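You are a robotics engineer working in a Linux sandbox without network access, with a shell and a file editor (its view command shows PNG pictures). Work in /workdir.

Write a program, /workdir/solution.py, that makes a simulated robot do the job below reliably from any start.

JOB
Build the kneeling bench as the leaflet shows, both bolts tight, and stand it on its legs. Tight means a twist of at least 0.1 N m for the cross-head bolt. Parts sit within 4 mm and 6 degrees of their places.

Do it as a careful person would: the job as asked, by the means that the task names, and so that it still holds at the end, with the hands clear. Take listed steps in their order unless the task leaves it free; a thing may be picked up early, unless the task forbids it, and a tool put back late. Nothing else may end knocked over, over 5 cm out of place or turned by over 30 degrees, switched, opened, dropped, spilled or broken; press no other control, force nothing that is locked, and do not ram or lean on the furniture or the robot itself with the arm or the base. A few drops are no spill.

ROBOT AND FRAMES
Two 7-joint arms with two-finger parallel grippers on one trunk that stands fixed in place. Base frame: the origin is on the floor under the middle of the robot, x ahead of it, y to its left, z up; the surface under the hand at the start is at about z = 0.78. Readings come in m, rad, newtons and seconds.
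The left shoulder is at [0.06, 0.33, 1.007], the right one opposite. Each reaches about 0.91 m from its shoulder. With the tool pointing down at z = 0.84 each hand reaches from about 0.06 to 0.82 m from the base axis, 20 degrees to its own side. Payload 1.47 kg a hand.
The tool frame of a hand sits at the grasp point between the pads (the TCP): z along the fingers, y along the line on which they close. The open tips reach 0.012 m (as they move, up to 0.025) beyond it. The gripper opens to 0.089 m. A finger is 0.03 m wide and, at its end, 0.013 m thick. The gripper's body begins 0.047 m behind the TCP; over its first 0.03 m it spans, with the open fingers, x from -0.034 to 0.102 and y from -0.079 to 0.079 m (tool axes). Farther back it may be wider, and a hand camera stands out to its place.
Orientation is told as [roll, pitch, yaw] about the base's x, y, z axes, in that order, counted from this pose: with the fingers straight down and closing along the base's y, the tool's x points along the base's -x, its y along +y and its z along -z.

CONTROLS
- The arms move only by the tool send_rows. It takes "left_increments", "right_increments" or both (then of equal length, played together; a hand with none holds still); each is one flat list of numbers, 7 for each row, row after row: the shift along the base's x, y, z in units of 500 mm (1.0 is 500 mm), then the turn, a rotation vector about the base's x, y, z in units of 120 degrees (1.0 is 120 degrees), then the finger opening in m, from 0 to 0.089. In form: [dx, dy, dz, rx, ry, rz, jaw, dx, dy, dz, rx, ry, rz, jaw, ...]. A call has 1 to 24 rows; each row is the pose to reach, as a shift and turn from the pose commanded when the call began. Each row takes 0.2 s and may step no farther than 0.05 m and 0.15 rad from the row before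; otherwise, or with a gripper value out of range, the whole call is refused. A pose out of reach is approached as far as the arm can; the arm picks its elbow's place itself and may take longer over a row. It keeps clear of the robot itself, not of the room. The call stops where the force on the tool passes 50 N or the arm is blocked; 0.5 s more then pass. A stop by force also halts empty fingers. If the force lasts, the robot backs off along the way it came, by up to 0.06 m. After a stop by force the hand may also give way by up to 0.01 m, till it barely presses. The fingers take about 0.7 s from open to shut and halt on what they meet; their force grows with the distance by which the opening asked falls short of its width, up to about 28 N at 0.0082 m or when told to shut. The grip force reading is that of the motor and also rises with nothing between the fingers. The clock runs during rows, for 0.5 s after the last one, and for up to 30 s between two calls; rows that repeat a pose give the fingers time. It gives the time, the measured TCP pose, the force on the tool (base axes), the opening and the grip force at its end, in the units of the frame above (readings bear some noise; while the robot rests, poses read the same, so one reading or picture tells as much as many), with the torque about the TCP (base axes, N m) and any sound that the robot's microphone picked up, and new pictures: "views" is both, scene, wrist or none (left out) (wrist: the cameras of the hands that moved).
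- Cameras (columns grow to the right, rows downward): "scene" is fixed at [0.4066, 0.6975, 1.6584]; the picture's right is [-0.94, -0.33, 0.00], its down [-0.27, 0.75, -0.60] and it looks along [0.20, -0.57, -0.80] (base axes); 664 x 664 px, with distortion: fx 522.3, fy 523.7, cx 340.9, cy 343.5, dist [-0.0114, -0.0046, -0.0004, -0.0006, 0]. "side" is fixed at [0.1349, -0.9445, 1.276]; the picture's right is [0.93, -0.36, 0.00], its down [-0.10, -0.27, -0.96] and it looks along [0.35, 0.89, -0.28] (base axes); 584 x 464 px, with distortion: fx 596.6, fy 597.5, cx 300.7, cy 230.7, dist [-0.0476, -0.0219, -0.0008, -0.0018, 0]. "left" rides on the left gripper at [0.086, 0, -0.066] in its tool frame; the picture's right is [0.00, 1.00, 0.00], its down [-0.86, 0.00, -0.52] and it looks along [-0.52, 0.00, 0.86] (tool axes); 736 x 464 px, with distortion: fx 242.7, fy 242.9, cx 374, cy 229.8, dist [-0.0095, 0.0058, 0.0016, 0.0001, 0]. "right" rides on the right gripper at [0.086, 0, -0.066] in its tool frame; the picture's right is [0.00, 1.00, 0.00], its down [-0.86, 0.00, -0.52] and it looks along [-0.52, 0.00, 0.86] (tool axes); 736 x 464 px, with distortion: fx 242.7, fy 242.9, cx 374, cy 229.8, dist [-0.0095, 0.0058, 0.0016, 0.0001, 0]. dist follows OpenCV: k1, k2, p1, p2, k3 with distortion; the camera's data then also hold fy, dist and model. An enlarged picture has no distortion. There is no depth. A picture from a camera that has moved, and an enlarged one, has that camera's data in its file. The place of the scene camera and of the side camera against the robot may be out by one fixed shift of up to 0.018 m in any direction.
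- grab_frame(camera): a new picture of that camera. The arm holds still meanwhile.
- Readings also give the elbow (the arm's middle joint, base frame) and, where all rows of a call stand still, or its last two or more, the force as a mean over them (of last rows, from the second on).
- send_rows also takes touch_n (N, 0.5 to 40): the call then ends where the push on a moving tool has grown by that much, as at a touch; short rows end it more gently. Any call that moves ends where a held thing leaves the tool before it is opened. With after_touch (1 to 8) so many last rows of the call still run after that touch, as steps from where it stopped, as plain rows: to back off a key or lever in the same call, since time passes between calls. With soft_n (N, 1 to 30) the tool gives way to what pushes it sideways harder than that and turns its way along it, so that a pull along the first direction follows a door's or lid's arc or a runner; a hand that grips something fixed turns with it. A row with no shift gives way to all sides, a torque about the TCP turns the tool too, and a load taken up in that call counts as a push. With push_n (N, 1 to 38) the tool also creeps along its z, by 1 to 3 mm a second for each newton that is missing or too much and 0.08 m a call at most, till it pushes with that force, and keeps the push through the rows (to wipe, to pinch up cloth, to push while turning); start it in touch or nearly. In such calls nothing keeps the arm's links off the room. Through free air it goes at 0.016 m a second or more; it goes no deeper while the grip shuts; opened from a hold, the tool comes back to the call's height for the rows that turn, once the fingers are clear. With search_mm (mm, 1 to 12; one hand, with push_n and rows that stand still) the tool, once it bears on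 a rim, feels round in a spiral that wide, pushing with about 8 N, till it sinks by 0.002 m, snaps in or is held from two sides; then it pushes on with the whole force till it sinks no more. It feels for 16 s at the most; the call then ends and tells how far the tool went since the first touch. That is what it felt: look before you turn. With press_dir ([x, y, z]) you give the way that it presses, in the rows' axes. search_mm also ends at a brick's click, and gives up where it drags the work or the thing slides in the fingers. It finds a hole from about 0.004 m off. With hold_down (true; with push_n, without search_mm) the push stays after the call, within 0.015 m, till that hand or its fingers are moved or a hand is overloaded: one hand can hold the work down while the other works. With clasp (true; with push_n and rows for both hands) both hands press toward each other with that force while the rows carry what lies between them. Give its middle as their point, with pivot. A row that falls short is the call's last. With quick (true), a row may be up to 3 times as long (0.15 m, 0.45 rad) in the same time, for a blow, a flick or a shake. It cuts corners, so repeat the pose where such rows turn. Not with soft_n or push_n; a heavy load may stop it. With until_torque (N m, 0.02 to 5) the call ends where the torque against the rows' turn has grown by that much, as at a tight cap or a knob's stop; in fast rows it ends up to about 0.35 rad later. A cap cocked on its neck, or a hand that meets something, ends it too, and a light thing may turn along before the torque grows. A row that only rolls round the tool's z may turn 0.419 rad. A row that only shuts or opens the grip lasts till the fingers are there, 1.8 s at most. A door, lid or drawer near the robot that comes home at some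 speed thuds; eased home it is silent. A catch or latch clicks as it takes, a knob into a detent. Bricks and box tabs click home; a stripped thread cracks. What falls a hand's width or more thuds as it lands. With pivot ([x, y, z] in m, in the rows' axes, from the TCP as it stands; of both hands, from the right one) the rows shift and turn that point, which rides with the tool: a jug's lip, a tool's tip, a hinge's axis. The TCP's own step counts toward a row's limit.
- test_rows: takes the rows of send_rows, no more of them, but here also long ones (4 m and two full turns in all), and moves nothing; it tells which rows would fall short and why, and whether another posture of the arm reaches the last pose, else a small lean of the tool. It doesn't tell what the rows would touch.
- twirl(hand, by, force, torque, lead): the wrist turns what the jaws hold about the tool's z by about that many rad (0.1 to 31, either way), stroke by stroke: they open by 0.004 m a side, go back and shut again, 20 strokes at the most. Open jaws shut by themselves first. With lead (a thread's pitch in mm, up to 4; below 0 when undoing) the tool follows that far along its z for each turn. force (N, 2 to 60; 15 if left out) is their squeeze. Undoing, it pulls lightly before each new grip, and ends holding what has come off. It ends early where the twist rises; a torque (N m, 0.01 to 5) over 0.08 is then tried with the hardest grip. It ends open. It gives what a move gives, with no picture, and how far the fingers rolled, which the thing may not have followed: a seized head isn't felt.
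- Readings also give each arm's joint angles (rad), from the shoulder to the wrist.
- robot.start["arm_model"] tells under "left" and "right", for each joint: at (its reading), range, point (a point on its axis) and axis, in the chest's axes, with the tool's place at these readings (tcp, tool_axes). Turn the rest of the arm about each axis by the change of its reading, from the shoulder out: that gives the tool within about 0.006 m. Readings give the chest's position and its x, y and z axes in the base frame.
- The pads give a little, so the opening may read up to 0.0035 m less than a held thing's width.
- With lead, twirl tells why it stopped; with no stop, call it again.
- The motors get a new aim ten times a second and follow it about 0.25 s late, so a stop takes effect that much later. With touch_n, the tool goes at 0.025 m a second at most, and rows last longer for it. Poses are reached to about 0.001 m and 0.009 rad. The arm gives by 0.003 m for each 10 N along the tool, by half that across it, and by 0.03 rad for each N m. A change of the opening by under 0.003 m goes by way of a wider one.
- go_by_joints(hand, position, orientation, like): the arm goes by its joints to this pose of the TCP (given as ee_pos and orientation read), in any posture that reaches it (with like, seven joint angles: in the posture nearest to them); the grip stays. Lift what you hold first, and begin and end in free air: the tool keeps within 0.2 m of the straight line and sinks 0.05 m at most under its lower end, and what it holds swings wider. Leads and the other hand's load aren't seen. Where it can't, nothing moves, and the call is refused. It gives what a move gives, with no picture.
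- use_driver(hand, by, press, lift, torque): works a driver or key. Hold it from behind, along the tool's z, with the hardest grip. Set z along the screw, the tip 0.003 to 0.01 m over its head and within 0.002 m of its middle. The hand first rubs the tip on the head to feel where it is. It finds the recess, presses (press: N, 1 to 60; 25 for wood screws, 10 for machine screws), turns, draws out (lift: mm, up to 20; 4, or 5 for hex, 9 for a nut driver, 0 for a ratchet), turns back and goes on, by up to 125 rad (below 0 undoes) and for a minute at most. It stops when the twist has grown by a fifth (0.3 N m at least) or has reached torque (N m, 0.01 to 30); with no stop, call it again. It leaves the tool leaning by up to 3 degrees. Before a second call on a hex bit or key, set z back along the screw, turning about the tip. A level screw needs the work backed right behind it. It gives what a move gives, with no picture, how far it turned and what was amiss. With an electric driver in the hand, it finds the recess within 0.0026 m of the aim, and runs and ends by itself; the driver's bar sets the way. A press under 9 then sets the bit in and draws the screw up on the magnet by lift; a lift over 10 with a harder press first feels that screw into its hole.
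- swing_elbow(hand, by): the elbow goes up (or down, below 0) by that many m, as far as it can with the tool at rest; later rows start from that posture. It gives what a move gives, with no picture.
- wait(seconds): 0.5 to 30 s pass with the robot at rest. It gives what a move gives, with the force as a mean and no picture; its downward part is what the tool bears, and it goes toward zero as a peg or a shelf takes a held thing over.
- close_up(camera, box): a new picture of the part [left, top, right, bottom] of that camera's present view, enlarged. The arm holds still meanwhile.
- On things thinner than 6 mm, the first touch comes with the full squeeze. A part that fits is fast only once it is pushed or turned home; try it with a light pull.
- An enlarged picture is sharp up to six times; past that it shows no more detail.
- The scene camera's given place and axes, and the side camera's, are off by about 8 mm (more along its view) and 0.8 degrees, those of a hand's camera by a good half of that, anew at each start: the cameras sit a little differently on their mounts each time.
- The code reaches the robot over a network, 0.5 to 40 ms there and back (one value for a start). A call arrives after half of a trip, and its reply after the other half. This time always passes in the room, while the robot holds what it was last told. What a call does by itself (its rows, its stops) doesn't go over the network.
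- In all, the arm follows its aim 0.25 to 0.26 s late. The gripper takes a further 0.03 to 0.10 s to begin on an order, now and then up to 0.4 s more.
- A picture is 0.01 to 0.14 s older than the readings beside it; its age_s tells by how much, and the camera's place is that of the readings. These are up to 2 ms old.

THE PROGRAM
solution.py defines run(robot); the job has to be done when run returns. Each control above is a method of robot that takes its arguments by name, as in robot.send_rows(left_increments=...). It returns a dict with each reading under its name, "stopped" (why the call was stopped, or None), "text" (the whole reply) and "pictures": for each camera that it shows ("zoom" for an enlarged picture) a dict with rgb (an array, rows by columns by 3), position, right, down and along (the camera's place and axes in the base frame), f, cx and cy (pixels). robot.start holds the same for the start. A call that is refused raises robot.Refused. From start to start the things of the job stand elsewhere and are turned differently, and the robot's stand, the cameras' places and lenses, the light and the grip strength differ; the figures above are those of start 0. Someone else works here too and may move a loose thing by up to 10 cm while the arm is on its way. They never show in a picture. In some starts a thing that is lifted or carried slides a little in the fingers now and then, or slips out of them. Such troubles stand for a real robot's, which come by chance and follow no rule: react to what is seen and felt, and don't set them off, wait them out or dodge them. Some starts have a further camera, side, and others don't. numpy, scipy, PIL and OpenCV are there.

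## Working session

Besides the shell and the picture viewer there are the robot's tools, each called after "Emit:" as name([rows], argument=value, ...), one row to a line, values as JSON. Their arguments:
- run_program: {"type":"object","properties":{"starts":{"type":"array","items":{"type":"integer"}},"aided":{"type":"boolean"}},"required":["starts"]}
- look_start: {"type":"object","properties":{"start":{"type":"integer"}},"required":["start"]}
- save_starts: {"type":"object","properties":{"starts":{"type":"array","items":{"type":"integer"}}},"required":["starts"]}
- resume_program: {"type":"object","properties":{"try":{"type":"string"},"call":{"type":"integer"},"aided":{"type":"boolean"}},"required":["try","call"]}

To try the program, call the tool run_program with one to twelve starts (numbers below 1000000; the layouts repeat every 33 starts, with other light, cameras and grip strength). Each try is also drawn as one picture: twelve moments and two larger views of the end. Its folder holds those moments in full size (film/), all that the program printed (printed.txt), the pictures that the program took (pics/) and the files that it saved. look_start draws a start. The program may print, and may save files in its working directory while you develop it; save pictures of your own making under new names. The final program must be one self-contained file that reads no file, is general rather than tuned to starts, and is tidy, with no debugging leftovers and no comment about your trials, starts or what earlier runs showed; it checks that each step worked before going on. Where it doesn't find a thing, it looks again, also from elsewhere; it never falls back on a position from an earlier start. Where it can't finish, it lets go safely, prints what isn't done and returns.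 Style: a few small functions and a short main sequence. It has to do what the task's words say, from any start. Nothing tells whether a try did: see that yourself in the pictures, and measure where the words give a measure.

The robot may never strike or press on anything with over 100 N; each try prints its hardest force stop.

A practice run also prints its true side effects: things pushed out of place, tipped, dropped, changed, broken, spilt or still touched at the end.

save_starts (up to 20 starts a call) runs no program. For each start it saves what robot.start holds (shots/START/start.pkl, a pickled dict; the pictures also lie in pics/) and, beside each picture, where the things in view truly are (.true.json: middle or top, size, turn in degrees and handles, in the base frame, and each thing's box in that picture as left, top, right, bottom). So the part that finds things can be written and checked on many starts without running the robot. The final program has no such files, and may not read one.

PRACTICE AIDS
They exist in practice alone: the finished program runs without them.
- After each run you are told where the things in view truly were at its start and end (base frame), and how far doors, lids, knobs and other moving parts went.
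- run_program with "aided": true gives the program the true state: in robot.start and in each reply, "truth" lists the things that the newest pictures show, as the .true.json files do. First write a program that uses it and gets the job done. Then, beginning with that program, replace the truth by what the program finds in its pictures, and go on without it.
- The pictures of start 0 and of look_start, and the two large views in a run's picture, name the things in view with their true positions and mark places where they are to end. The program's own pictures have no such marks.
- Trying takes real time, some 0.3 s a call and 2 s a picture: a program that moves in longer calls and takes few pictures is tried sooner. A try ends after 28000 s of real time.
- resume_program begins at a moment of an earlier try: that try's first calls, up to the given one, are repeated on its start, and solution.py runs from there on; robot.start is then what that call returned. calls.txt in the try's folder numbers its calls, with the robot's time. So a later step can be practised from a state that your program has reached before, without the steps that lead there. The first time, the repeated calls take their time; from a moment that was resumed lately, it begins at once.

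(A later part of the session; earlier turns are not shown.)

```bash
cd /workdir; cat src/c_robot.py src/d_plan.py
```

```text
# ---------------------------------------------------------------- the robot
# Tool axes: z along the fingers, y along their closing, x toward the hand's camera.

DOWNWARD = np.diag([-1.0, 1.0, -1.0])
MOUNT = np.array([0.0864, 0.0, -0.0661])
SHOULDERS = {"left": np.array([0.06, 0.33, 1.007]), "right": np.array([0.06, -0.33, 1.007])}
UPPER_ARM, FOREARM, WRIST_LENGTH, WRIST_OFFSET = 0.298, 0.351, 0.247, 0.076
TRUNK = np.array([box((-0.1, 0.17), (side * 0.22, side * 0.44), (0.7, 1.35)) for side in (-1, 1)])
OPEN, FINGERTIP, FINGER_HALF = 0.089, 0.0245, 0.016


def tool_down(point, yaw, lean=0.0):
    """Fingers down with the camera toward yaw; lean tips the fingers toward the camera's side."""
    return Pose(point, turn(UP * (yaw + np.pi)) @ DOWNWARD @ turn(Y * lean))


def tool_yaw(pose):
    """The camera's side of the tool, once the tool is swung straight down."""
    swing = unit(cross(pose.z, -UP)) * np.arccos(np.clip(-pose.z[2], -1, 1))
    return heading(turn(swing) @ pose.x)


@functools.lru_cache
def gripper_boxes(jaw):
    boxes = [box(0.036, 0.054, (-0.155, -0.047)), box((-0.062, -0.035), 0.019, (-0.125, -0.083)),
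             box((0.035, 0.113), 0.02, (-0.135, -0.066)), box(0.046, 0.046, (-0.3, -0.155))]
    for thick, along in ((0.013, (-0.015, FINGERTIP)), (0.027, (-0.05, -0.015)), (0.036, (-0.09, -0.047))):
        boxes += [box(FINGER_HALF, (side * jaw / 2, side * (jaw / 2 + thick)), along) for side in (-1, 1)]
    return np.array(boxes)


class View:
    """A picture and its camera."""

    def __init__(self, picture, shift=np.zeros(3), fix=np.zeros(6)):
        self.rgb = picture["rgb"]
        axes = np.array([picture["right"], picture["down"], picture["along"]]).T
        self.mounted = Pose(picture["position"] - shift, Rotation.from_matrix(axes).as_matrix())
        self.f = np.array([picture["f"], picture.get("fy", picture["f"])])
        self.centre = np.array([picture["cx"], picture["cy"]])
        self.dist = picture.get("dist", np.zeros(5))
        self.size = np.array(self.rgb.shape[1::-1])
        self.adjust(fix)

    def adjust(self, fix):
        self.camera = self.mounted @ Pose(fix[:3], turn(fix[3:]))

    def pixels(self, points):
        local = (np.asarray(points) - self.camera.p) @ self.camera.R
        n = np.clip(local[..., :2] / np.maximum(local[..., 2:], 1e-6), -2.5, 2.5)
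        k1, k2, p1, p2, k3 = self.dist
        a, b = n[..., 0], n[..., 1]
        r2 = np.minimum(a * a + b * b, 4.0)
        skew = np.stack([2 * p1 * a * b + p2 * (r2 + 2 * a * a), p1 * (r2 + 2 * b * b) + 2 * p2 * a * b], -1)
        return (n * (1 + r2 * (k1 + r2 * (k2 + r2 * k3)))[..., None] + skew) * self.f + self.centre

    def shows(self, points):
        pixels = self.pixels(points)
        return np.all((pixels >= 1) & (pixels < self.size - 2), axis=-1)

    def sample(self, image, points, outside=np.nan):
        """The image's values at a two-dimensional array of points in the room."""
        grid = self.pixels(points).astype(np.float32)
        return cv2.remap(image, grid[..., 0], grid[..., 1], cv2.INTER_LINEAR,
                         borderMode=cv2.BORDER_CONSTANT, borderValue=(outside,) * 3)


class Hand:
    """One arm with its gripper and camera."""

    def __init__(self, rig, side):
        self.rig, self.side, self.shoulder = rig, side, SHOULDERS[side]
        self.sign = 1 if side == "left" else -1
        self.jaw, self.fix, self.shifts = min(self.opening, OPEN), np.zeros(6), []
        self.lens = View(rig.reading["pictures"][side])
        self.mount = Pose(MOUNT, self.pose.R.T @ self.lens.camera.R)
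        self.rest = tool_down([0.3, self.sign * 0.55, 1.15], self.sign * 1.0)

    def read(self, name):
        return np.array(self.rig.reading[f"{self.side}_{name}"])

    opening = property(lambda self: float(self.read("opening")))
    other = property(lambda self: next(hand for hand in self.rig.hands if hand is not self))
    held = property(lambda self: next((part for part in self.rig.parts if part.carrier is self), None))

    @property
    def pose(self):
        return Pose(self.read("ee_pos"), Rotation.from_euler("xyz", self.read("orientation")).as_matrix() @ DOWNWARD)

    def wrist(self, pose):
        """The wrist joint's place, counted from the shoulder."""
        arm = pose.p - WRIST_LENGTH * pose.z - self.shoulder
        return arm - WRIST_OFFSET * unit(arm - (arm @ pose.z) * pose.z)

    def roll(self, pose):
        """About the last joint's angle at a pose: 0 with the camera on the far side."""
        return wrap(tool_yaw(pose) - heading(self.wrist(pose)))

    def spare_reach(self, pose):
        """How far the wrist is from the nearer of its outer and inner limits."""
        distance = length(self.wrist(pose))
        return min(UPPER_ARM + FOREARM - distance, distance - 0.14)

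    def drawn_in(self, pose, spare=0.02):
        """The pose, brought level toward the shoulder until it is in reach."""
        while length(self.wrist(pose)) > UPPER_ARM + FOREARM - spare and length(self.wrist(pose)[:2]) > 0.1:
            pose = pose + -0.005 * unit(at_height(self.wrist(pose), 0))
        return pose

    def boxes(self, pose, jaw):
        """The room that the gripper and the forearm take up, with the elbow only half raised."""
        wrist = self.wrist(pose)
        along = (UPPER_ARM ** 2 - FOREARM ** 2 + wrist @ wrist) / (2 * length(wrist))
        elbow = along * unit(wrist) + UP * 0.5 * np.sqrt(max(UPPER_ARM ** 2 - along ** 2, 0))
        half, side = (wrist - elbow) / 2, unit(cross(wrist - elbow, UP + 1e-6))
        forearm = [self.shoulder + elbow + half, half, 0.045 * side, 0.045 * cross(unit(half), side)]
        return np.concatenate([placed(gripper_boxes(jaw), pose), [forearm]])

    def spin_to(self, goal):
        """The turn about the vertical to a goal that stays within the last joint's range."""
        joint = self.sign * self.read("joint angles")[6]
        roll = joint + wrap(self.roll(self.pose) - joint)
        return self.roll(goal) - roll + wrap(heading(self.wrist(goal)) - heading(self.wrist(self.pose)))

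    def rows(self, poses):
        now = self.pose
        return {f"{self.side}_increments": [
            float(value) for pose in poses for value in
            (*(pose.p - now.p) / 0.5, *turn_vector(pose.R @ now.R.T) / np.radians(120), self.jaw)]}

    def follow(self, poses, **options):
        """Play the poses; true if a touch ended them. Any other stop is trouble."""
        while poses:
            count = 1
            while count < min(24, len(poses)) and length(turn_vector(poses[count].R @ self.pose.R.T)) < 2.9:
                count += 1
            stopped = self.rig.call("send_rows", **self.rows(poses[:count]), **options)["stopped"]
            if stopped and "touch_n" in options and "as much as was asked" in stopped:
                return True
            if stopped or not ("push_n" in options or self.pose.near(poses[count - 1], 0.008)):
                raise Trouble(f"the {self.side} arm stopped: {stopped or 'out of reach'}")
            poses = poses[count:]
            if poses:
                poses = glide(self.pose, poses[0], 0.24)[:-1] + poses
        return False

    def move(self, goal, speed=0.1, pivot=None, **options):
        return self.follow(glide(self.pose, goal, speed, pivot=pivot), **options)

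    def shift(self, offset, speed=0.1, **options):
        return self.move(self.pose + offset, speed, **options)

    def settle(self, goal, point=None):
        """Go to a nearby pose, then shift until the tool, or a point that goes with it, is where it should be."""
        arm = np.zeros(3) if point is None else goal.inv @ point
        if not self.pose.near(goal, 0.0012):
            self.move(goal, 0.06)
        error = goal @ arm - self.pose @ arm
        if np.abs(error).max() > 0.0006:
            self.shift(0.9 * error)

    def grip(self, jaw):
        self.jaw = jaw
        self.follow([self.pose])

    def look(self, points=None, margin=0.0):
        """A picture from this hand, enlarged round the points if there are any."""
        if points is None:
            picture = self.rig.robot.grab_frame(camera=self.side)["pictures"][self.side]
        else:
            self.lens.camera, size = self.pose @ self.mount, self.lens.size
            pixels = self.lens.pixels(np.atleast_2d(points))
            pad = margin * self.lens.f[0] / length(np.atleast_2d(points) - self.lens.camera.p)[:, None]
            low, high = (pixels - pad).min(0), (pixels + pad).max(0)
            half = np.clip(((high - low) / size).max(), 1 / 6, 0.98) * size / 2
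            middle = np.clip((low + high) / 2, half, size - half)
            corners = [int(value) for value in (*(middle - half), *(middle + half))]
            picture = self.rig.robot.close_up(camera=self.side, box=corners)["pictures"]["zoom"]
        self.shifts.append(picture["position"] - self.pose @ MOUNT)
        return View(picture, np.median(self.shifts[-15:], axis=0), self.fix)


class Rig:
    """The robot with its latest readings, and the things that it knows of."""

    def __init__(self, robot):
        self.robot, self.reading = robot, robot.start
        self.hands = [Hand(self, side) for side in SHOULDERS]
        self.parts = [Part(TABLE_TOP, flat(UP * TABLE))]

    def call(self, name, **arguments):
        self.reading = getattr(self.robot, name)(**arguments)
        return self.reading

    def all(self, kind):
        return [part for part in self.parts if part.kind is kind]

    def one(self, kind):
        return self.all(kind)[0]

    def boxes(self, without=None):
        """The boxes of all things but those that go with a hand or part."""
        return np.concatenate([part.boxes for part in self.parts if not (without and part.goes_with(without))])

    def riders(self, carrier):
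        """The boxes of all that goes with a hand or part, in its own frame."""
        boxes = [part.boxes for part in self.parts if part.goes_with(carrier)]
        return placed(np.concatenate(boxes or [np.zeros((0, 4, 3))]), carrier.pose.inv)


# ---------------------------------------------------------------- choosing grips and ways

TRAVEL, CARRY = 1.05, TABLE + 0.04
Plan = namedtuple("Plan", "cost hand grip ways")


def pinch(point, yaw, lean, aside=0.0):
    """A grip, and its cost, whose lowest fingertip corner is level with a point that lies aside in the pads."""
    tool = tool_down((0, 0, 0), yaw, lean)
    rise = FINGER_HALF * abs(np.sin(lean)) + aside * np.sin(lean)
    return tool + (point + UP * rise - tool @ [aside, 0, FINGERTIP]), 8 * lean ** 2


def strain(hand, poses, jaw, obstacles):
    """How awkward some poses are for a hand; infinite if one is out of reach or touches something."""
    reach = np.array([hand.spare_reach(pose) for pose in poses])
    roll = np.abs([hand.roll(pose) for pose in poses])
    if reach.min() < 0.005 or roll.max() > 2.7:
        return np.inf
    free = gaps(np.concatenate([hand.boxes(pose, jaw) for pose in poses]), obstacles)
    if free.min() < 0.0015:
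        return np.inf
    return (0.02 / reach.min()) ** 2 + (roll.max() / 2.3) ** 4 + np.sum((0.008 / free) ** 2)


def best_way(hand, part, grip, ways):
    """Of several ways (lists of a part's poses) the one that suits a grip best, after its cost."""
    others = hand.rig.boxes(part)
    return min(((strain(hand, [pose @ grip for pose in way], part.kind.jaw,
                        np.concatenate([others, placed(part.kind.boxes, way[0])])), way) for way in ways),
               key=lambda option: option[0], default=(np.inf, None))


def choose(rig, part, grips, *stations):
    """The hand and grip that serve best at all stations, each of which offers several ways."""
    best = Plan(np.inf, None, None, None)
    for (grip, cost), hand in itertools.product(sorted(grips, key=lambda grip: grip[1]), rig.hands):
        ways = []
        for station in stations:
            if cost < best.cost:
                extra, way = best_way(hand, part, grip, station)
                cost, ways = cost + extra, ways + [way]
        if cost < best.cost:
            best = Plan(cost, hand, grip, ways)
    return best


def upright_ways(part, pose, rise):
    return [[alike, alike + UP * rise / 2, alike + UP * rise] for alike in part.alike(pose)]


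def detours():
    """Ways round things, cheapest first: extra height, a shift of the midpoint, the share of the turn before it."""
    sides = [np.zeros(3)] + [far * flat(yaw=k * np.pi / 4).x for far in (0.08, 0.16, 0.26) for k in range(8)]
    options = itertools.product((0, 0.015, 0.035, 0.06, 0.1, 0.14, 0.175, 0.23), sides, (0.5, 0, 1))
    return sorted(options, key=lambda option: 2.5 * option[0] + length(option[1]) + 0.06 * abs(option[2] - 0.5))


def route(hand, goal):
    """Poses that take a hand to a goal, in reach and clear of all things, with its load over the table."""
    rig, start = hand.rig, hand.pose
    load, obstacles = rig.riders(hand), rig.boxes(hand)

    def room(pose):
        carried = placed(load, pose)
        free = gaps(np.concatenate([hand.boxes(pose, hand.jaw), carried]), obstacles)
        if not len(load):
            return free
        return np.r_[free, gaps(carried, TRUNK), 0.07 - (rig.front.inv @ carried[0, 0])[1]]

    if len(load):
        hanging = placed(load, start)
        floor = CARRY + start.p[2] - (hanging[:, 0, 2] - np.abs(hanging[:, 1:, 2]).sum(1)).min()
    else:
        floor = TRAVEL if length((goal.p - start.p)[:2]) > 0.12 else max(start.p[2], goal.p[2])
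    at_ends = np.minimum(room(start), room(goal)) - 0.002
    spin, speed = hand.spin_to(goal), 0.12 if len(load) else 0.22
    swing = turn_vector(goal.R @ (turn(UP * spin) @ start.R).T)
    for margin, (rise, side, share) in itertools.product((0.018, 0.008), detours()):
        first, last = (hand.drawn_in(end.at_height(max(end.p[2], floor + rise)), 0.004) for end in (start, goal))
        R = turn(share * swing) @ turn(UP * share * spin) @ start.R
        middle = hand.drawn_in(Pose((first.p + last.p) / 2 + side, R))
        legs = ((start, first, 0), (first, middle, spin * share), (middle, last, spin * (1 - share)), (last, goal, 0))
        poses = [pose for a, b, part in legs if not a.near(b, 1e-4) for pose in glide(a, b, speed, part)]
        mixed = [pose for k in (3, 1, 5, 0, 2, 4) for pose in poses[k::6]]
        if all(hand.spare_reach(pose) > 0 and np.all(room(pose) >= np.minimum(margin, at_ends)) for pose in mixed):
            return poses
    raise Trouble(f"no free way for the {hand.side} hand")


def park(hand):
    if not hand.pose.near(hand.rest, 0.03):
        hand.follow(route(hand, hand.rest))


def travel(hand, goal):
    park(hand.other)
    hand.follow(route(hand, goal))
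```

```bash
cd /workdir; cat src/e_sight.py src/f_steps.py src/g_main.py
```

```text
# ---------------------------------------------------------------- finding things

def disc(radius, step, inner=0.0):
    n = int(radius / step) + 2
    r = np.hypot(*np.mgrid[-n:n + 1, -n:n + 1]) * step
    weights = np.clip((radius - r) / step + 0.5, 0, 1) * (np.clip((r - inner) / step + 0.5, 0, 1) if inner else 1)
    return (weights / weights.sum()).astype(np.float32)


def peak(score):
    """The place of a map's greatest value, to a fraction of a cell, from the map's middle."""
    i, j = np.unravel_index(np.argmax(score[1:-1, 1:-1]), np.array(score.shape) - 2)
    fine = [0.5 * (a - c) / min(a - 2 * b + c, -1e-9) for a, b, c in (score[i:i + 3, j + 1], score[i + 1, j:j + 3])]
    return np.array([i, j]) + 1 + np.clip(fine, -1, 1) - (np.array(score.shape) - 1) / 2, score[i + 1, j + 1]


def grid(frame, half, step):
    """Points on a frame's x-y plane, with rows along x."""
    xs, ys = (np.arange(-round(h / step), round(h / step) + 1) * step for h in np.broadcast_to(half, 2))
    return frame.p + xs[:, None, None] * frame.x + ys[None, :, None] * frame.y


def find_insert(view, near, reach):
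    """A brass ring round a dark hole, within reach of a point; gives the point and the match."""
    step = 0.0002
    patch = np.nan_to_num(view.sample(view.rgb.astype(np.float32), grid(flat(near), reach + 0.011, step)))
    light = np.log(patch.sum(2) + 30)
    yellow = (patch[..., 1] - patch[..., 2]) / (patch[..., 0] + 20)
    mean = lambda image, outer, inner=0.0: cv2.filter2D(image, -1, disc(outer, step, inner))
    ring = mean(yellow, 0.0064, 0.0048) - mean(yellow, 0.0080, 0.0064)
    dark = mean(light, 0.0062, 0.0042) - mean(light, 0.0027)
    offset, match = peak(ring * np.clip(dark, 0, 0.6) / 0.6)
    return near + [*(offset * step), 0], match


def lookout(hand, point, height, roll, lean):
    """A pose in reach with the hand's camera about over a point."""
    tool = tool_down(at_height(point, height), heading(point - hand.shoulder) + roll, lean)
    return hand.drawn_in(tool + -0.03 * at_height(tool.x, 0), 0.03)


def calibrate(hand):
    """Find how the hand's camera sits on its mount, and the seat, from four views of the two inserts."""
    seat, seen = hand.rig.one(SEAT), []
    for roll, height in ((-2.0, 1.08), (-0.7, 1.05), (0.7, 1.1), (2.0, 1.05))[::hand.sign]:
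        travel(hand, lookout(hand, seat.pose.p, height, roll, 0))
        view = hand.look(seat.pose @ INSERTS, 0.03)
        for insert in INSERTS:
            point, match = find_insert(view, seat.pose @ insert, 0.015)
            if match > 0.03:
                seen.append((view, insert, view.pixels(point)))

    def errors(x):
        pose = flat([x[6], x[7], SEAT_TOP + x[9]], x[8])
        for view, _, _ in seen:
            view.adjust(x[:6])
        misses = [1000 * (view.pixels(pose @ insert) - pixel) / view.f for view, insert, pixel in seen]
        return np.r_[np.ravel(misses), 150 * x[9], 75 * x[:3], 40 * x[3:6]]

    start = np.r_[hand.fix, seat.pose.p[:2], heading(seat.pose.x), 0]
    result = least_squares(errors, start, x_scale=0.001, loss="soft_l1", f_scale=2.0)
    hand.fix = result.x[:6]
    seat.put(flat([*result.x[6:8], SEAT_TOP], result.x[8]))
    return result, len(seen)


def survey_views(hand):
    """Pictures straight down on the table behind the seat, on a hand's own side."""
    seat, views = hand.rig.one(SEAT), []
    spots = ((0.03, -0.2), (0.2, -0.4), (0.4, -0.15)) if hand.sign > 0 else ((0.02, -0.33), (-0.15, -0.3), (-0.32, -0.08))
    for spot in spots:
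        point = seat.pose @ [*spot, 0]
        travel(hand, lookout(hand, point, 1.12, 0, 0.54))
        middle = at_height(hand.pose @ MOUNT + 0.1 * at_height(hand.pose.x, 0), TABLE)
        views += [hand.look(), hand.look(middle, 0.22)]
    return views


# ---------------------------------------------------------------- picking up and putting in

def approach(rig, part, plan_for, rise):
    """Bring the best hand over a part, looking again until the part is where it was thought to be."""
    for _ in range(5):
        plan = plan_for()
        if plan.hand is None:
            raise Trouble(f"no hand can get at the {part.kind.name}")
        plan.hand.jaw, expected = part.kind.jaw, plan.ways[0][0]
        part.put(expected, part.carrier)
        travel(plan.hand, expected @ plan.grip + UP * rise)
        sight(plan.hand, part)
        if part.pose.near(expected, 0.008):
            return plan
    raise Trouble(f"the {part.kind.name} does not stay in its place")


def close_on(hand, part, grip, width):
    """Go down to a grip and shut the fingers, which centre the part between them."""
    goal = part.pose @ grip
    hand.settle(goal.at_height(hand.pose.p[2]))
    if hand.move(goal + UP * 0.002, 0.025, touch_n=6):
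        raise Trouble(f"the fingers met something above the {part.kind.name}")
    hand.settle(goal)
    hand.grip(0)
    if not -0.004 < hand.opening - width < 0.003:
        raise Trouble(f"the fingers did not close on the {part.kind.name}")
    part.put(hand.pose @ grip.inv + level_error(hand, goal), hand)


def level_error(hand, goal):
    """What the hand is off its goal, but for the closing direction."""
    error = goal.p - hand.pose.p
    return error - (error @ hand.pose.y) * hand.pose.y


def pick(rig, part, plan_for, rise, lift):
    plan = approach(rig, part, plan_for, rise)
    close_on(plan.hand, part, plan.grip, part.kind.width)
    plan.hand.shift(UP * lift, 0.05)
    sight_held(plan.hand)
    return plan


def bring(hand, goal_for):
    """Carry the held part to a place, and check both its hold and the seat once more there."""
    travel(hand, goal_for() @ hand.held.local.inv)
    sight_held(hand)
    sight_seat(hand)


def insert(hand, goal, way, depth, force, offsets):
    """Feel the held part into an opening that begins so deep before a goal; on the rim, try a little aside."""
    part = hand.held
    to_go = lambda: (goal.p - part.pose.p) @ way
    for offset in offsets:
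        before = goal + (offset - way * (depth + 0.003))
        hand.settle(before @ part.local.inv, before @ part.kind.lead)
        hand.shift(way * (to_go() - depth + 0.007), 0.015, touch_n=force)
        if to_go() < depth - 0.0045:
            hand.shift(way * (to_go() + 0.001), 0.025, touch_n=1.5 * force)
            return
        hand.shift(way * (to_go() - depth - 0.003))
    raise Trouble(f"the {part.kind.name} does not go in")


def let_go(hand, pose, carrier, rise):
    """Open the fingers on a part that now rests in a pose, and draw them up."""
    part = hand.held
    hand.grip(part.kind.jaw)
    part.put(pose, carrier)
    hand.shift(UP * rise)


def around(a, b, count):
    """Offsets in steps of two vectors, nearest first."""
    steps = sorted(itertools.product(range(-3, 4), repeat=2), key=lambda step: np.hypot(step[0], 1.1 * step[1]))
    return [i * a + j * b for i, j in steps[:1] + steps[:count]]


def next_move(parts, places, plan_for):
    """The part and place to begin with, so that all parts can be brought to a place each."""
    cost = {(i, j): plan_for(part, place).cost for i, part in enumerate(parts) for j, place in enumerate(places)}
    pairs = min((list(enumerate(order)) for order in itertools.permutations(range(len(places)), len(parts))),
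                key=lambda pairs: sum(min(cost[pair], 1e3) for pair in pairs))
    i, j = min(pairs, key=cost.get)
    return parts[i], places[j]


def open_places(rig, kind, places):
    """The loose parts of a kind, and the places on the seat that none of them has yet."""
    fitted = [part.local.p for part in rig.all(kind) if part.carrier]
    return ([part for part in rig.all(kind) if not part.carrier],
            [place for place in places if all(length(place - other) > 0.03 for other in fitted)])


# ---------------------------------------------------------------- the steps of the leaflet

def set_legs(rig):
    """Both legs go into their slots with the tall edge away from the robot."""
    seat = rig.one(SEAT)
    grips = [pinch(UP * depth, yaw, lean) for yaw in (np.pi / 2, -np.pi / 2)
             for depth, lean in ((0.117, 0), (0.12, 0.15), (0.124, 0.3), (0.12, -0.15), (0.124, -0.3), (0.13, 0.45))]
    plan_for = lambda leg, slot: choose(rig, leg, grips, upright_ways(leg, leg.pose, 0.075),
                                        upright_ways(leg, seat.pose @ Pose(slot), 0.075))
    while open_places(rig, LEG, SLOTS)[0]:
        leg, slot = next_move(*open_places(rig, LEG, SLOTS), plan_for)
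        hand = pick(rig, leg, lambda: plan_for(leg, slot), 0.075, 0.031).hand
        bring(hand, lambda: seat.pose @ Pose(slot + UP * 0.032))
        goal = seat.pose @ Pose(slot)
        insert(hand, goal, -UP, SLOT_DEPTH, 3.5, around(0.0006 * goal.x, 0.0013 * goal.y, 21))
        let_go(hand, goal, seat, 0.075)
        confirm(hand, leg)


# Places of the bar's middle along the seat: its nose meets the first leg, the first push ends, it meets the second.
FIRST_LEG, THROUGH, SECOND_LEG = -0.352, -0.135, -0.032
OVERHANG = 0.1


def bar_grips(offsets, sides, leans):
    return [pinch(np.array([offset, 0, -0.0055]), side, lean) for offset in offsets for side in sides for lean in leans]


def in_mortise(end, along):
    """The bar's pose on the seat with its middle so far along, coming from one end (-1 or 1)."""
    return flat([-end * along, 0, MORTISE], 0 if end < 0 else np.pi)


def crowding(rig, pose):
    """How close the bar would come to other things in a pose; infinite if it would touch them."""
    free = gaps(placed(BAR.boxes, pose), rig.boxes(rig.one(BAR)))
    return np.sum((0.01 / free) ** 2) if free.min() > 0.005 else np.inf


def plan_threading(rig, source):
    """The hand and grip that take the bar from a pose and push it in from one end of the seat."""
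    seat, bar = rig.one(SEAT), rig.one(BAR)
    lanes = [[seat.pose @ in_mortise(end, along) for along in (FIRST_LEG - 0.02, THROUGH)] for end in (-1, 1)]
    return choose(rig, bar, bar_grips([-OVERHANG], [np.pi], [-0.18]), upright_ways(bar, source, 0.06),
                  [lane for lane in lanes if crowding(rig, lane[0]) < np.inf])


def pass_bar(rig):
    """Lay the bar across the seat, where the hand that is to thread it can take it."""
    seat, bar = rig.one(SEAT), rig.one(BAR)
    grips = [(grip, cost + 30 * abs(grip.p[0]))
             for grip, cost in bar_grips((0, -0.04, -0.08), (0, np.pi), (0, 0.2, -0.2, 0.35))]
    plan_to = lambda spot: choose(rig, bar, grips, upright_ways(bar, bar.pose, 0.06),
                                  upright_ways(bar, seat.pose @ spot, 0.05))

    def cost(spot):
        onward = crowding(rig, seat.pose @ spot + UP * 0.012) + plan_threading(rig, seat.pose @ spot).cost
        return onward + plan_to(spot).cost if onward < np.inf else np.inf

    spot = min((flat([0, y, 0.009], yaw) for y in (0.025, 0.045) for yaw in (0.85, 1.0, 1.15, np.pi / 2, -1.0)), key=cost)
    plan = pick(rig, bar, lambda: plan_to(spot), 0.06, 0.03)
    spot = seat.pose.inv @ plan.ways[1][0]
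    bring(plan.hand, lambda: seat.pose @ spot + UP * 0.025)
    plan.hand.move((seat.pose @ spot + -UP * 0.004) @ bar.local.inv, 0.025, touch_n=3)
    let_go(plan.hand, seat.pose @ spot, None, 0.06)


def start_bar(rig):
    """Push the bar through the first leg until its nose rests on the seat."""
    seat, bar = rig.one(SEAT), rig.one(BAR)
    if plan_threading(rig, bar.pose).cost > 8:
        pass_bar(rig)
    plan = pick(rig, bar, lambda: plan_threading(rig, bar.pose), 0.06, 0.025)
    hand, end = plan.hand, np.sign((seat.pose.inv @ plan.ways[1][0]).p[0])
    bring(hand, lambda: seat.pose @ in_mortise(end, FIRST_LEG - 0.02))
    thread_bar(hand, end, FIRST_LEG, THROUGH)
    droop = np.arctan2(BAR_RESTS - 0.009, THROUGH - FIRST_LEG - 2 * LEG_FACE)
    rests = seat.pose @ in_mortise(end, THROUGH) + UP * (BAR_RESTS - MORTISE)
    let_go(hand, rests.turned(rests.y * droop, seat.pose @ [end * (0.16 - LEG_FACE), 0, 0.01]), seat, 0.06)


def thread_bar(hand, end, touching, along):
    """Feel the held bar's nose into the mortise that it is about to touch, and push it on."""
    seat = hand.rig.one(SEAT)
    entered = seat.pose @ in_mortise(end, touching + 0.014)
    insert(hand, entered, entered.x, 0.014, 2.5, around(0.002 * UP, 0.002 * entered.y, 13))
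    slide_bar(hand, end, along)


def slide_bar(hand, end, along):
    goal = hand.rig.one(SEAT).pose @ in_mortise(end, along)
    if hand.shift(((goal.p - hand.held.pose.p) @ goal.x) * goal.x, 0.025, touch_n=3):
        raise Trouble("the locking bar jams")


def centre_bar(rig):
    """Draw the bar on from between the legs, stroke by stroke, until its holes lie over the inserts."""
    seat, bar = rig.one(SEAT), rig.one(BAR)
    for _ in range(6):
        end = -np.sign(bar.local.x[0])
        along = -end * bar.local.p[0]
        if length(bar.local @ BAR_HOLES - in_mortise(end, 0) @ BAR_HOLES).max() < 0.0016 and along > -0.005:
            return
        goal = min(0.0, along + 0.118)
        middle = -(along + goal) / 2
        grips = (bar_grips([middle + 0.026], [np.pi], [0]) + bar_grips([middle - 0.026], [0], [0]))
        plan = approach(rig, bar, lambda: choose(rig, bar, grips, [[bar.pose, bar.pose + UP * 0.06]],
                                                 [[seat.pose @ in_mortise(end, goal)]]), 0.06)
        hand = plan.hand
        close_on(hand, bar, plan.grip, BAR.width)
        sight_held(hand)
        along = -end * (seat.pose.inv @ bar.pose).p[0]
        hand.settle(seat.pose @ in_mortise(end, along) @ bar.local.inv)
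        if along < SECOND_LEG - 0.006:
            slide_bar(hand, end, min(goal, SECOND_LEG - 0.006))
        if along < SECOND_LEG < goal:
            thread_bar(hand, end, SECOND_LEG, goal)
        rests = seat.pose @ in_mortise(end, goal) + UP * (BAR_RESTS - MORTISE)
        hand.settle(rests @ bar.local.inv + UP * 0.0005)
        let_go(hand, rests, seat, 0.06)
        sight_bar(hand)
    raise Trouble("the bar's holes do not come over the inserts")


def fit_bar(rig):
    if not rig.one(BAR).carrier:
        start_bar(rig)
    centre_bar(rig)


def set_bolts(rig):
    """Both bolts go through the bar's holes onto the inserts."""
    seat, bar = rig.one(SEAT), rig.one(BAR)
    grips = [pinch(-0.0075 * UP, 0, lean, -0.018 * lean) for lean in (0, 0.15, 0.3, 0.45)]
    holes = [at_height(hole, BOLT_LOOSE) for hole in bar.local @ BAR_HOLES]
    plan_for = lambda bolt, hole: choose(rig, bolt, grips, upright_ways(bolt, bolt.pose, 0.05),
                                         upright_ways(bolt, seat.pose @ Pose(hole), 0.05))
    while open_places(rig, BOLT, holes)[0]:
        bolt, hole = next_move(*open_places(rig, BOLT, holes), plan_for)
        plan = pick(rig, bolt, lambda: plan_for(bolt, hole), 0.05, 0.03)
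        hand, place = plan.hand, seat.pose.inv @ plan.ways[1][0]
        bring(hand, lambda: seat.pose @ place + UP * 0.04)
        goal = seat.pose @ place
        insert(hand, goal, -UP, 0.0295, 2.5, around(0.0008 * X, 0.0008 * Y, 13))
        let_go(hand, goal, seat, 0.05)
        confirm(hand, bolt)


def drive(hand, bolt):
    """Set the driver's tip in a bolt's head and lean on it, which runs the motor, until it sinks no more."""
    driver = hand.held
    for offset in around(0.0012 * X, 0.0012 * Y, 4):
        above = flat(bolt.pose.p + offset + UP * 0.003, heading(driver.pose.x))
        hand.settle(above @ driver.local.inv, above.p)
        hand.shift(-UP * 0.016, 0.02, touch_n=3)
        for push in range(10):
            before = hand.pose.p[2]
            hand.follow([hand.pose] * 8, push_n=11, press_dir=list(-UP))
            if push and before - hand.pose.p[2] < 0.0004:
                break
        hand.shift(UP * 0.03, 0.04)
        sight_held(hand)
        if is_tight(hand, bolt):
            return
    raise Trouble("a bolt does not draw tight")


def tighten(rig):
    """The electric driver draws both bolts tight and goes back into its block."""
    driver = rig.one(DRIVER)
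    loose = [bolt for bolt in rig.all(BOLT) if bolt.local.p[2] > BOLT_TIGHT + 0.002]
    grips = [pinch(UP * depth, 0, lean) for depth, lean in ((0.1625, 0), (0.165, 0.12), (0.167, 0.24))]
    over = lambda bolt: upright_ways(bolt, bolt.pose, 0.03)
    plan = pick(rig, driver, lambda: choose(rig, driver, grips, upright_ways(driver, driver.pose, 0.085),
                                            *map(over, loose)), 0.075, 0.085)
    hand, home = plan.hand, flat(at_height(driver.pose.p, DRIVER_TIP), heading(driver.pose.x))
    for bolt in sorted(loose, key=lambda bolt: -length(bolt.pose.p - home.p)):
        way = best_way(hand, driver, plan.grip, over(bolt))[1]
        bring(hand, lambda: Pose(bolt.pose.p + UP * 0.03, way[0].R))
        drive(hand, bolt)
    travel(hand, (home + UP * 0.09) @ driver.local.inv)
    sight_held(hand)
    insert(hand, home, -UP, 0.064, 3.5, around(0.002 * X, 0.002 * Y, 13))
    let_go(hand, home, None, 0.075)


# ---------------------------------------------------------------- turning the bench over

ON_SIDE, STANDING = np.radians(95.9), np.radians(172.1)
PROFILE = np.array([(0, y, z) for y, z in ((0.08, 0), (-0.08, 0), (0.08, -0.02), (-0.08, -0.02),
                                           (0.065, 0.144), (-0.065, 0.162))])


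def rolled(base, angle, clear=0.0):
    """The seat's frame with the bench rolled toward the robot by an angle, centred over a place on the table."""
    R = turn(-angle * X)
    outline = PROFILE @ R.T
    return base @ Pose([0, -(outline[:, 1].min() + outline[:, 1].max()) / 2, clear - outline[:, 2].min()], R)


def can_follow(hand, poses):
    sparse = [poses[round(k)] for k in np.linspace(0, len(poses) - 1, 24)]
    return "every row is in reach" in hand.rig.robot.test_rows(**hand.rows(sparse))["text"]


def roll_options(rig, base, angles, grips, back):
    """Ways to roll the bench through some angles that touch nothing: cost, hand, grip and where it ends."""
    seat = rig.one(SEAT)
    bench, others = rig.riders(seat), rig.boxes(seat)[1:]
    for along, across, yaw in itertools.product((0, 0.04, -0.04), (0, -0.02, -0.04), (0, 0.15, -0.15)):
        shift = np.array([along, across, 0])
        poses = roll_poses(base, shift, yaw, angles)[::3]
        free = gaps(np.concatenate([placed(bench, pose) for pose in poses[1:]]), others)
        if free.min() < 0.004:
            continue
        for hand, (grip, cost) in itertools.product(rig.hands, grips):
            tool = [pose @ grip for pose in poses]
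            tool += [tool[0] + UP * 0.08, tool[-1] @ Pose(-UP * back)]
            reach = min(hand.spare_reach(pose) for pose in tool)
            room = gaps(np.concatenate([hand.boxes(pose, 0.05) for pose in tool]), others)
            if reach > 0.005 and room.min() > 0.004:
                cost += (0.03 / reach) ** 2 + np.sum((0.01 / free) ** 2) + 12 * length(shift) + 5 * abs(yaw)
                yield cost + (hand.roll(tool[0]) / 2.3) ** 4, hand, grip, shift, yaw


def roll_poses(base, shift, yaw, angles):
    shares = np.linspace(0, 1, 25)
    return [rolled(base @ flat(share * shift, share * yaw), angles[0] + share * (angles[1] - angles[0]), 0.007)
            for share in shares]


def roll_bench(rig, start, end, short, grips, width, back):
    """Lift the bench a little, roll it from one resting angle almost to the next, and set it down."""
    seat = rig.one(SEAT)
    base = lambda: seat.pose @ rolled(Pose(), start).inv
    for hand in rig.hands:
        park(hand)
    for _, hand, grip, shift, yaw in sorted(roll_options(rig, base(), (start, end - short), grips, back),
                                            key=lambda option: option[0])[:60]:
        hand.jaw, above = width + 0.022, seat.pose @ grip + UP * 0.08
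        tool = [pose @ grip for pose in roll_poses(base(), shift, yaw, (start, end - short))]
        if can_follow(hand, route(hand, above) + tool + glide(tool[-1], tool[-1] @ Pose(-UP * back), 0.05)):
            break
    else:
        raise Trouble("no hand can turn the bench")
    travel(hand, above)
    sight_bench(hand, start)
    place = base()
    close_on(hand, seat, grip, width)
    poses = [pose @ seat.local.inv for pose in roll_poses(place, shift, yaw, (start, end - short))]
    hand.settle(poses[0])
    hand.follow(poses[1:])
    hand.shift(-UP * 0.03, 0.02, touch_n=6)
    hand.grip(width + 0.022)
    seat.put(rolled(place @ flat(shift, yaw), end))
    hand.shift(-back * hand.pose.z, 0.05)
    hand.move(hand.drawn_in(hand.pose.at_height(TRAVEL + 0.03)))


def stand_up(rig):
    """Two quarter turns toward the robot: by the bar onto its side, then by the seat's edge onto its legs."""
    seat = rig.one(SEAT)
    if seat.pose.z[2] > 0.5:
        grips = [pinch(UP * 0.0035, yaw, lean) for yaw in (0, np.pi) for lean in (0, 0.2, -0.2)]
        roll_bench(rig, 0, ON_SIDE, 0.05, grips, BAR.width, 0.04)
    edge = Pose([0, -0.08, -0.01], turn(X * np.pi / 2))
    grips = [(edge @ grip, cost / 3) for grip, cost in
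             (pinch(-UP * depth, yaw, lean) for yaw in (0, np.pi)
              for depth, lean in ((0.056, 0), (0.05, 0.25), (0.05, -0.25), (0.044, 0.5), (0.044, -0.5)))]
    roll_bench(rig, ON_SIDE, STANDING, 0.015, grips, 0.02, 0.065)


# ---------------------------------------------------------------- the job

def get_ready(rig):
    for hand in rig.hands:
        hand.move(hand.drawn_in(hand.pose.at_height(max(hand.pose.p[2], 1.1))))
    for hand in rig.hands:
        park(hand)
    find_seat(rig)
    views = []
    for hand in rig.hands[::-1]:
        calibrate(hand)
        views += survey_views(hand)
    rig.front = rig.one(SEAT).pose
    survey(rig, views)


STEPS = (("finding the parts", get_ready), ("the legs", set_legs), ("the locking bar", fit_bar),
         ("the bolts", set_bolts), ("tightening the bolts", tighten), ("standing the bench up", stand_up))


def run(robot):
    rig = Rig(robot)
    for name, step in STEPS:
        step(rig)
    for hand in rig.hands:
        park(hand)
```

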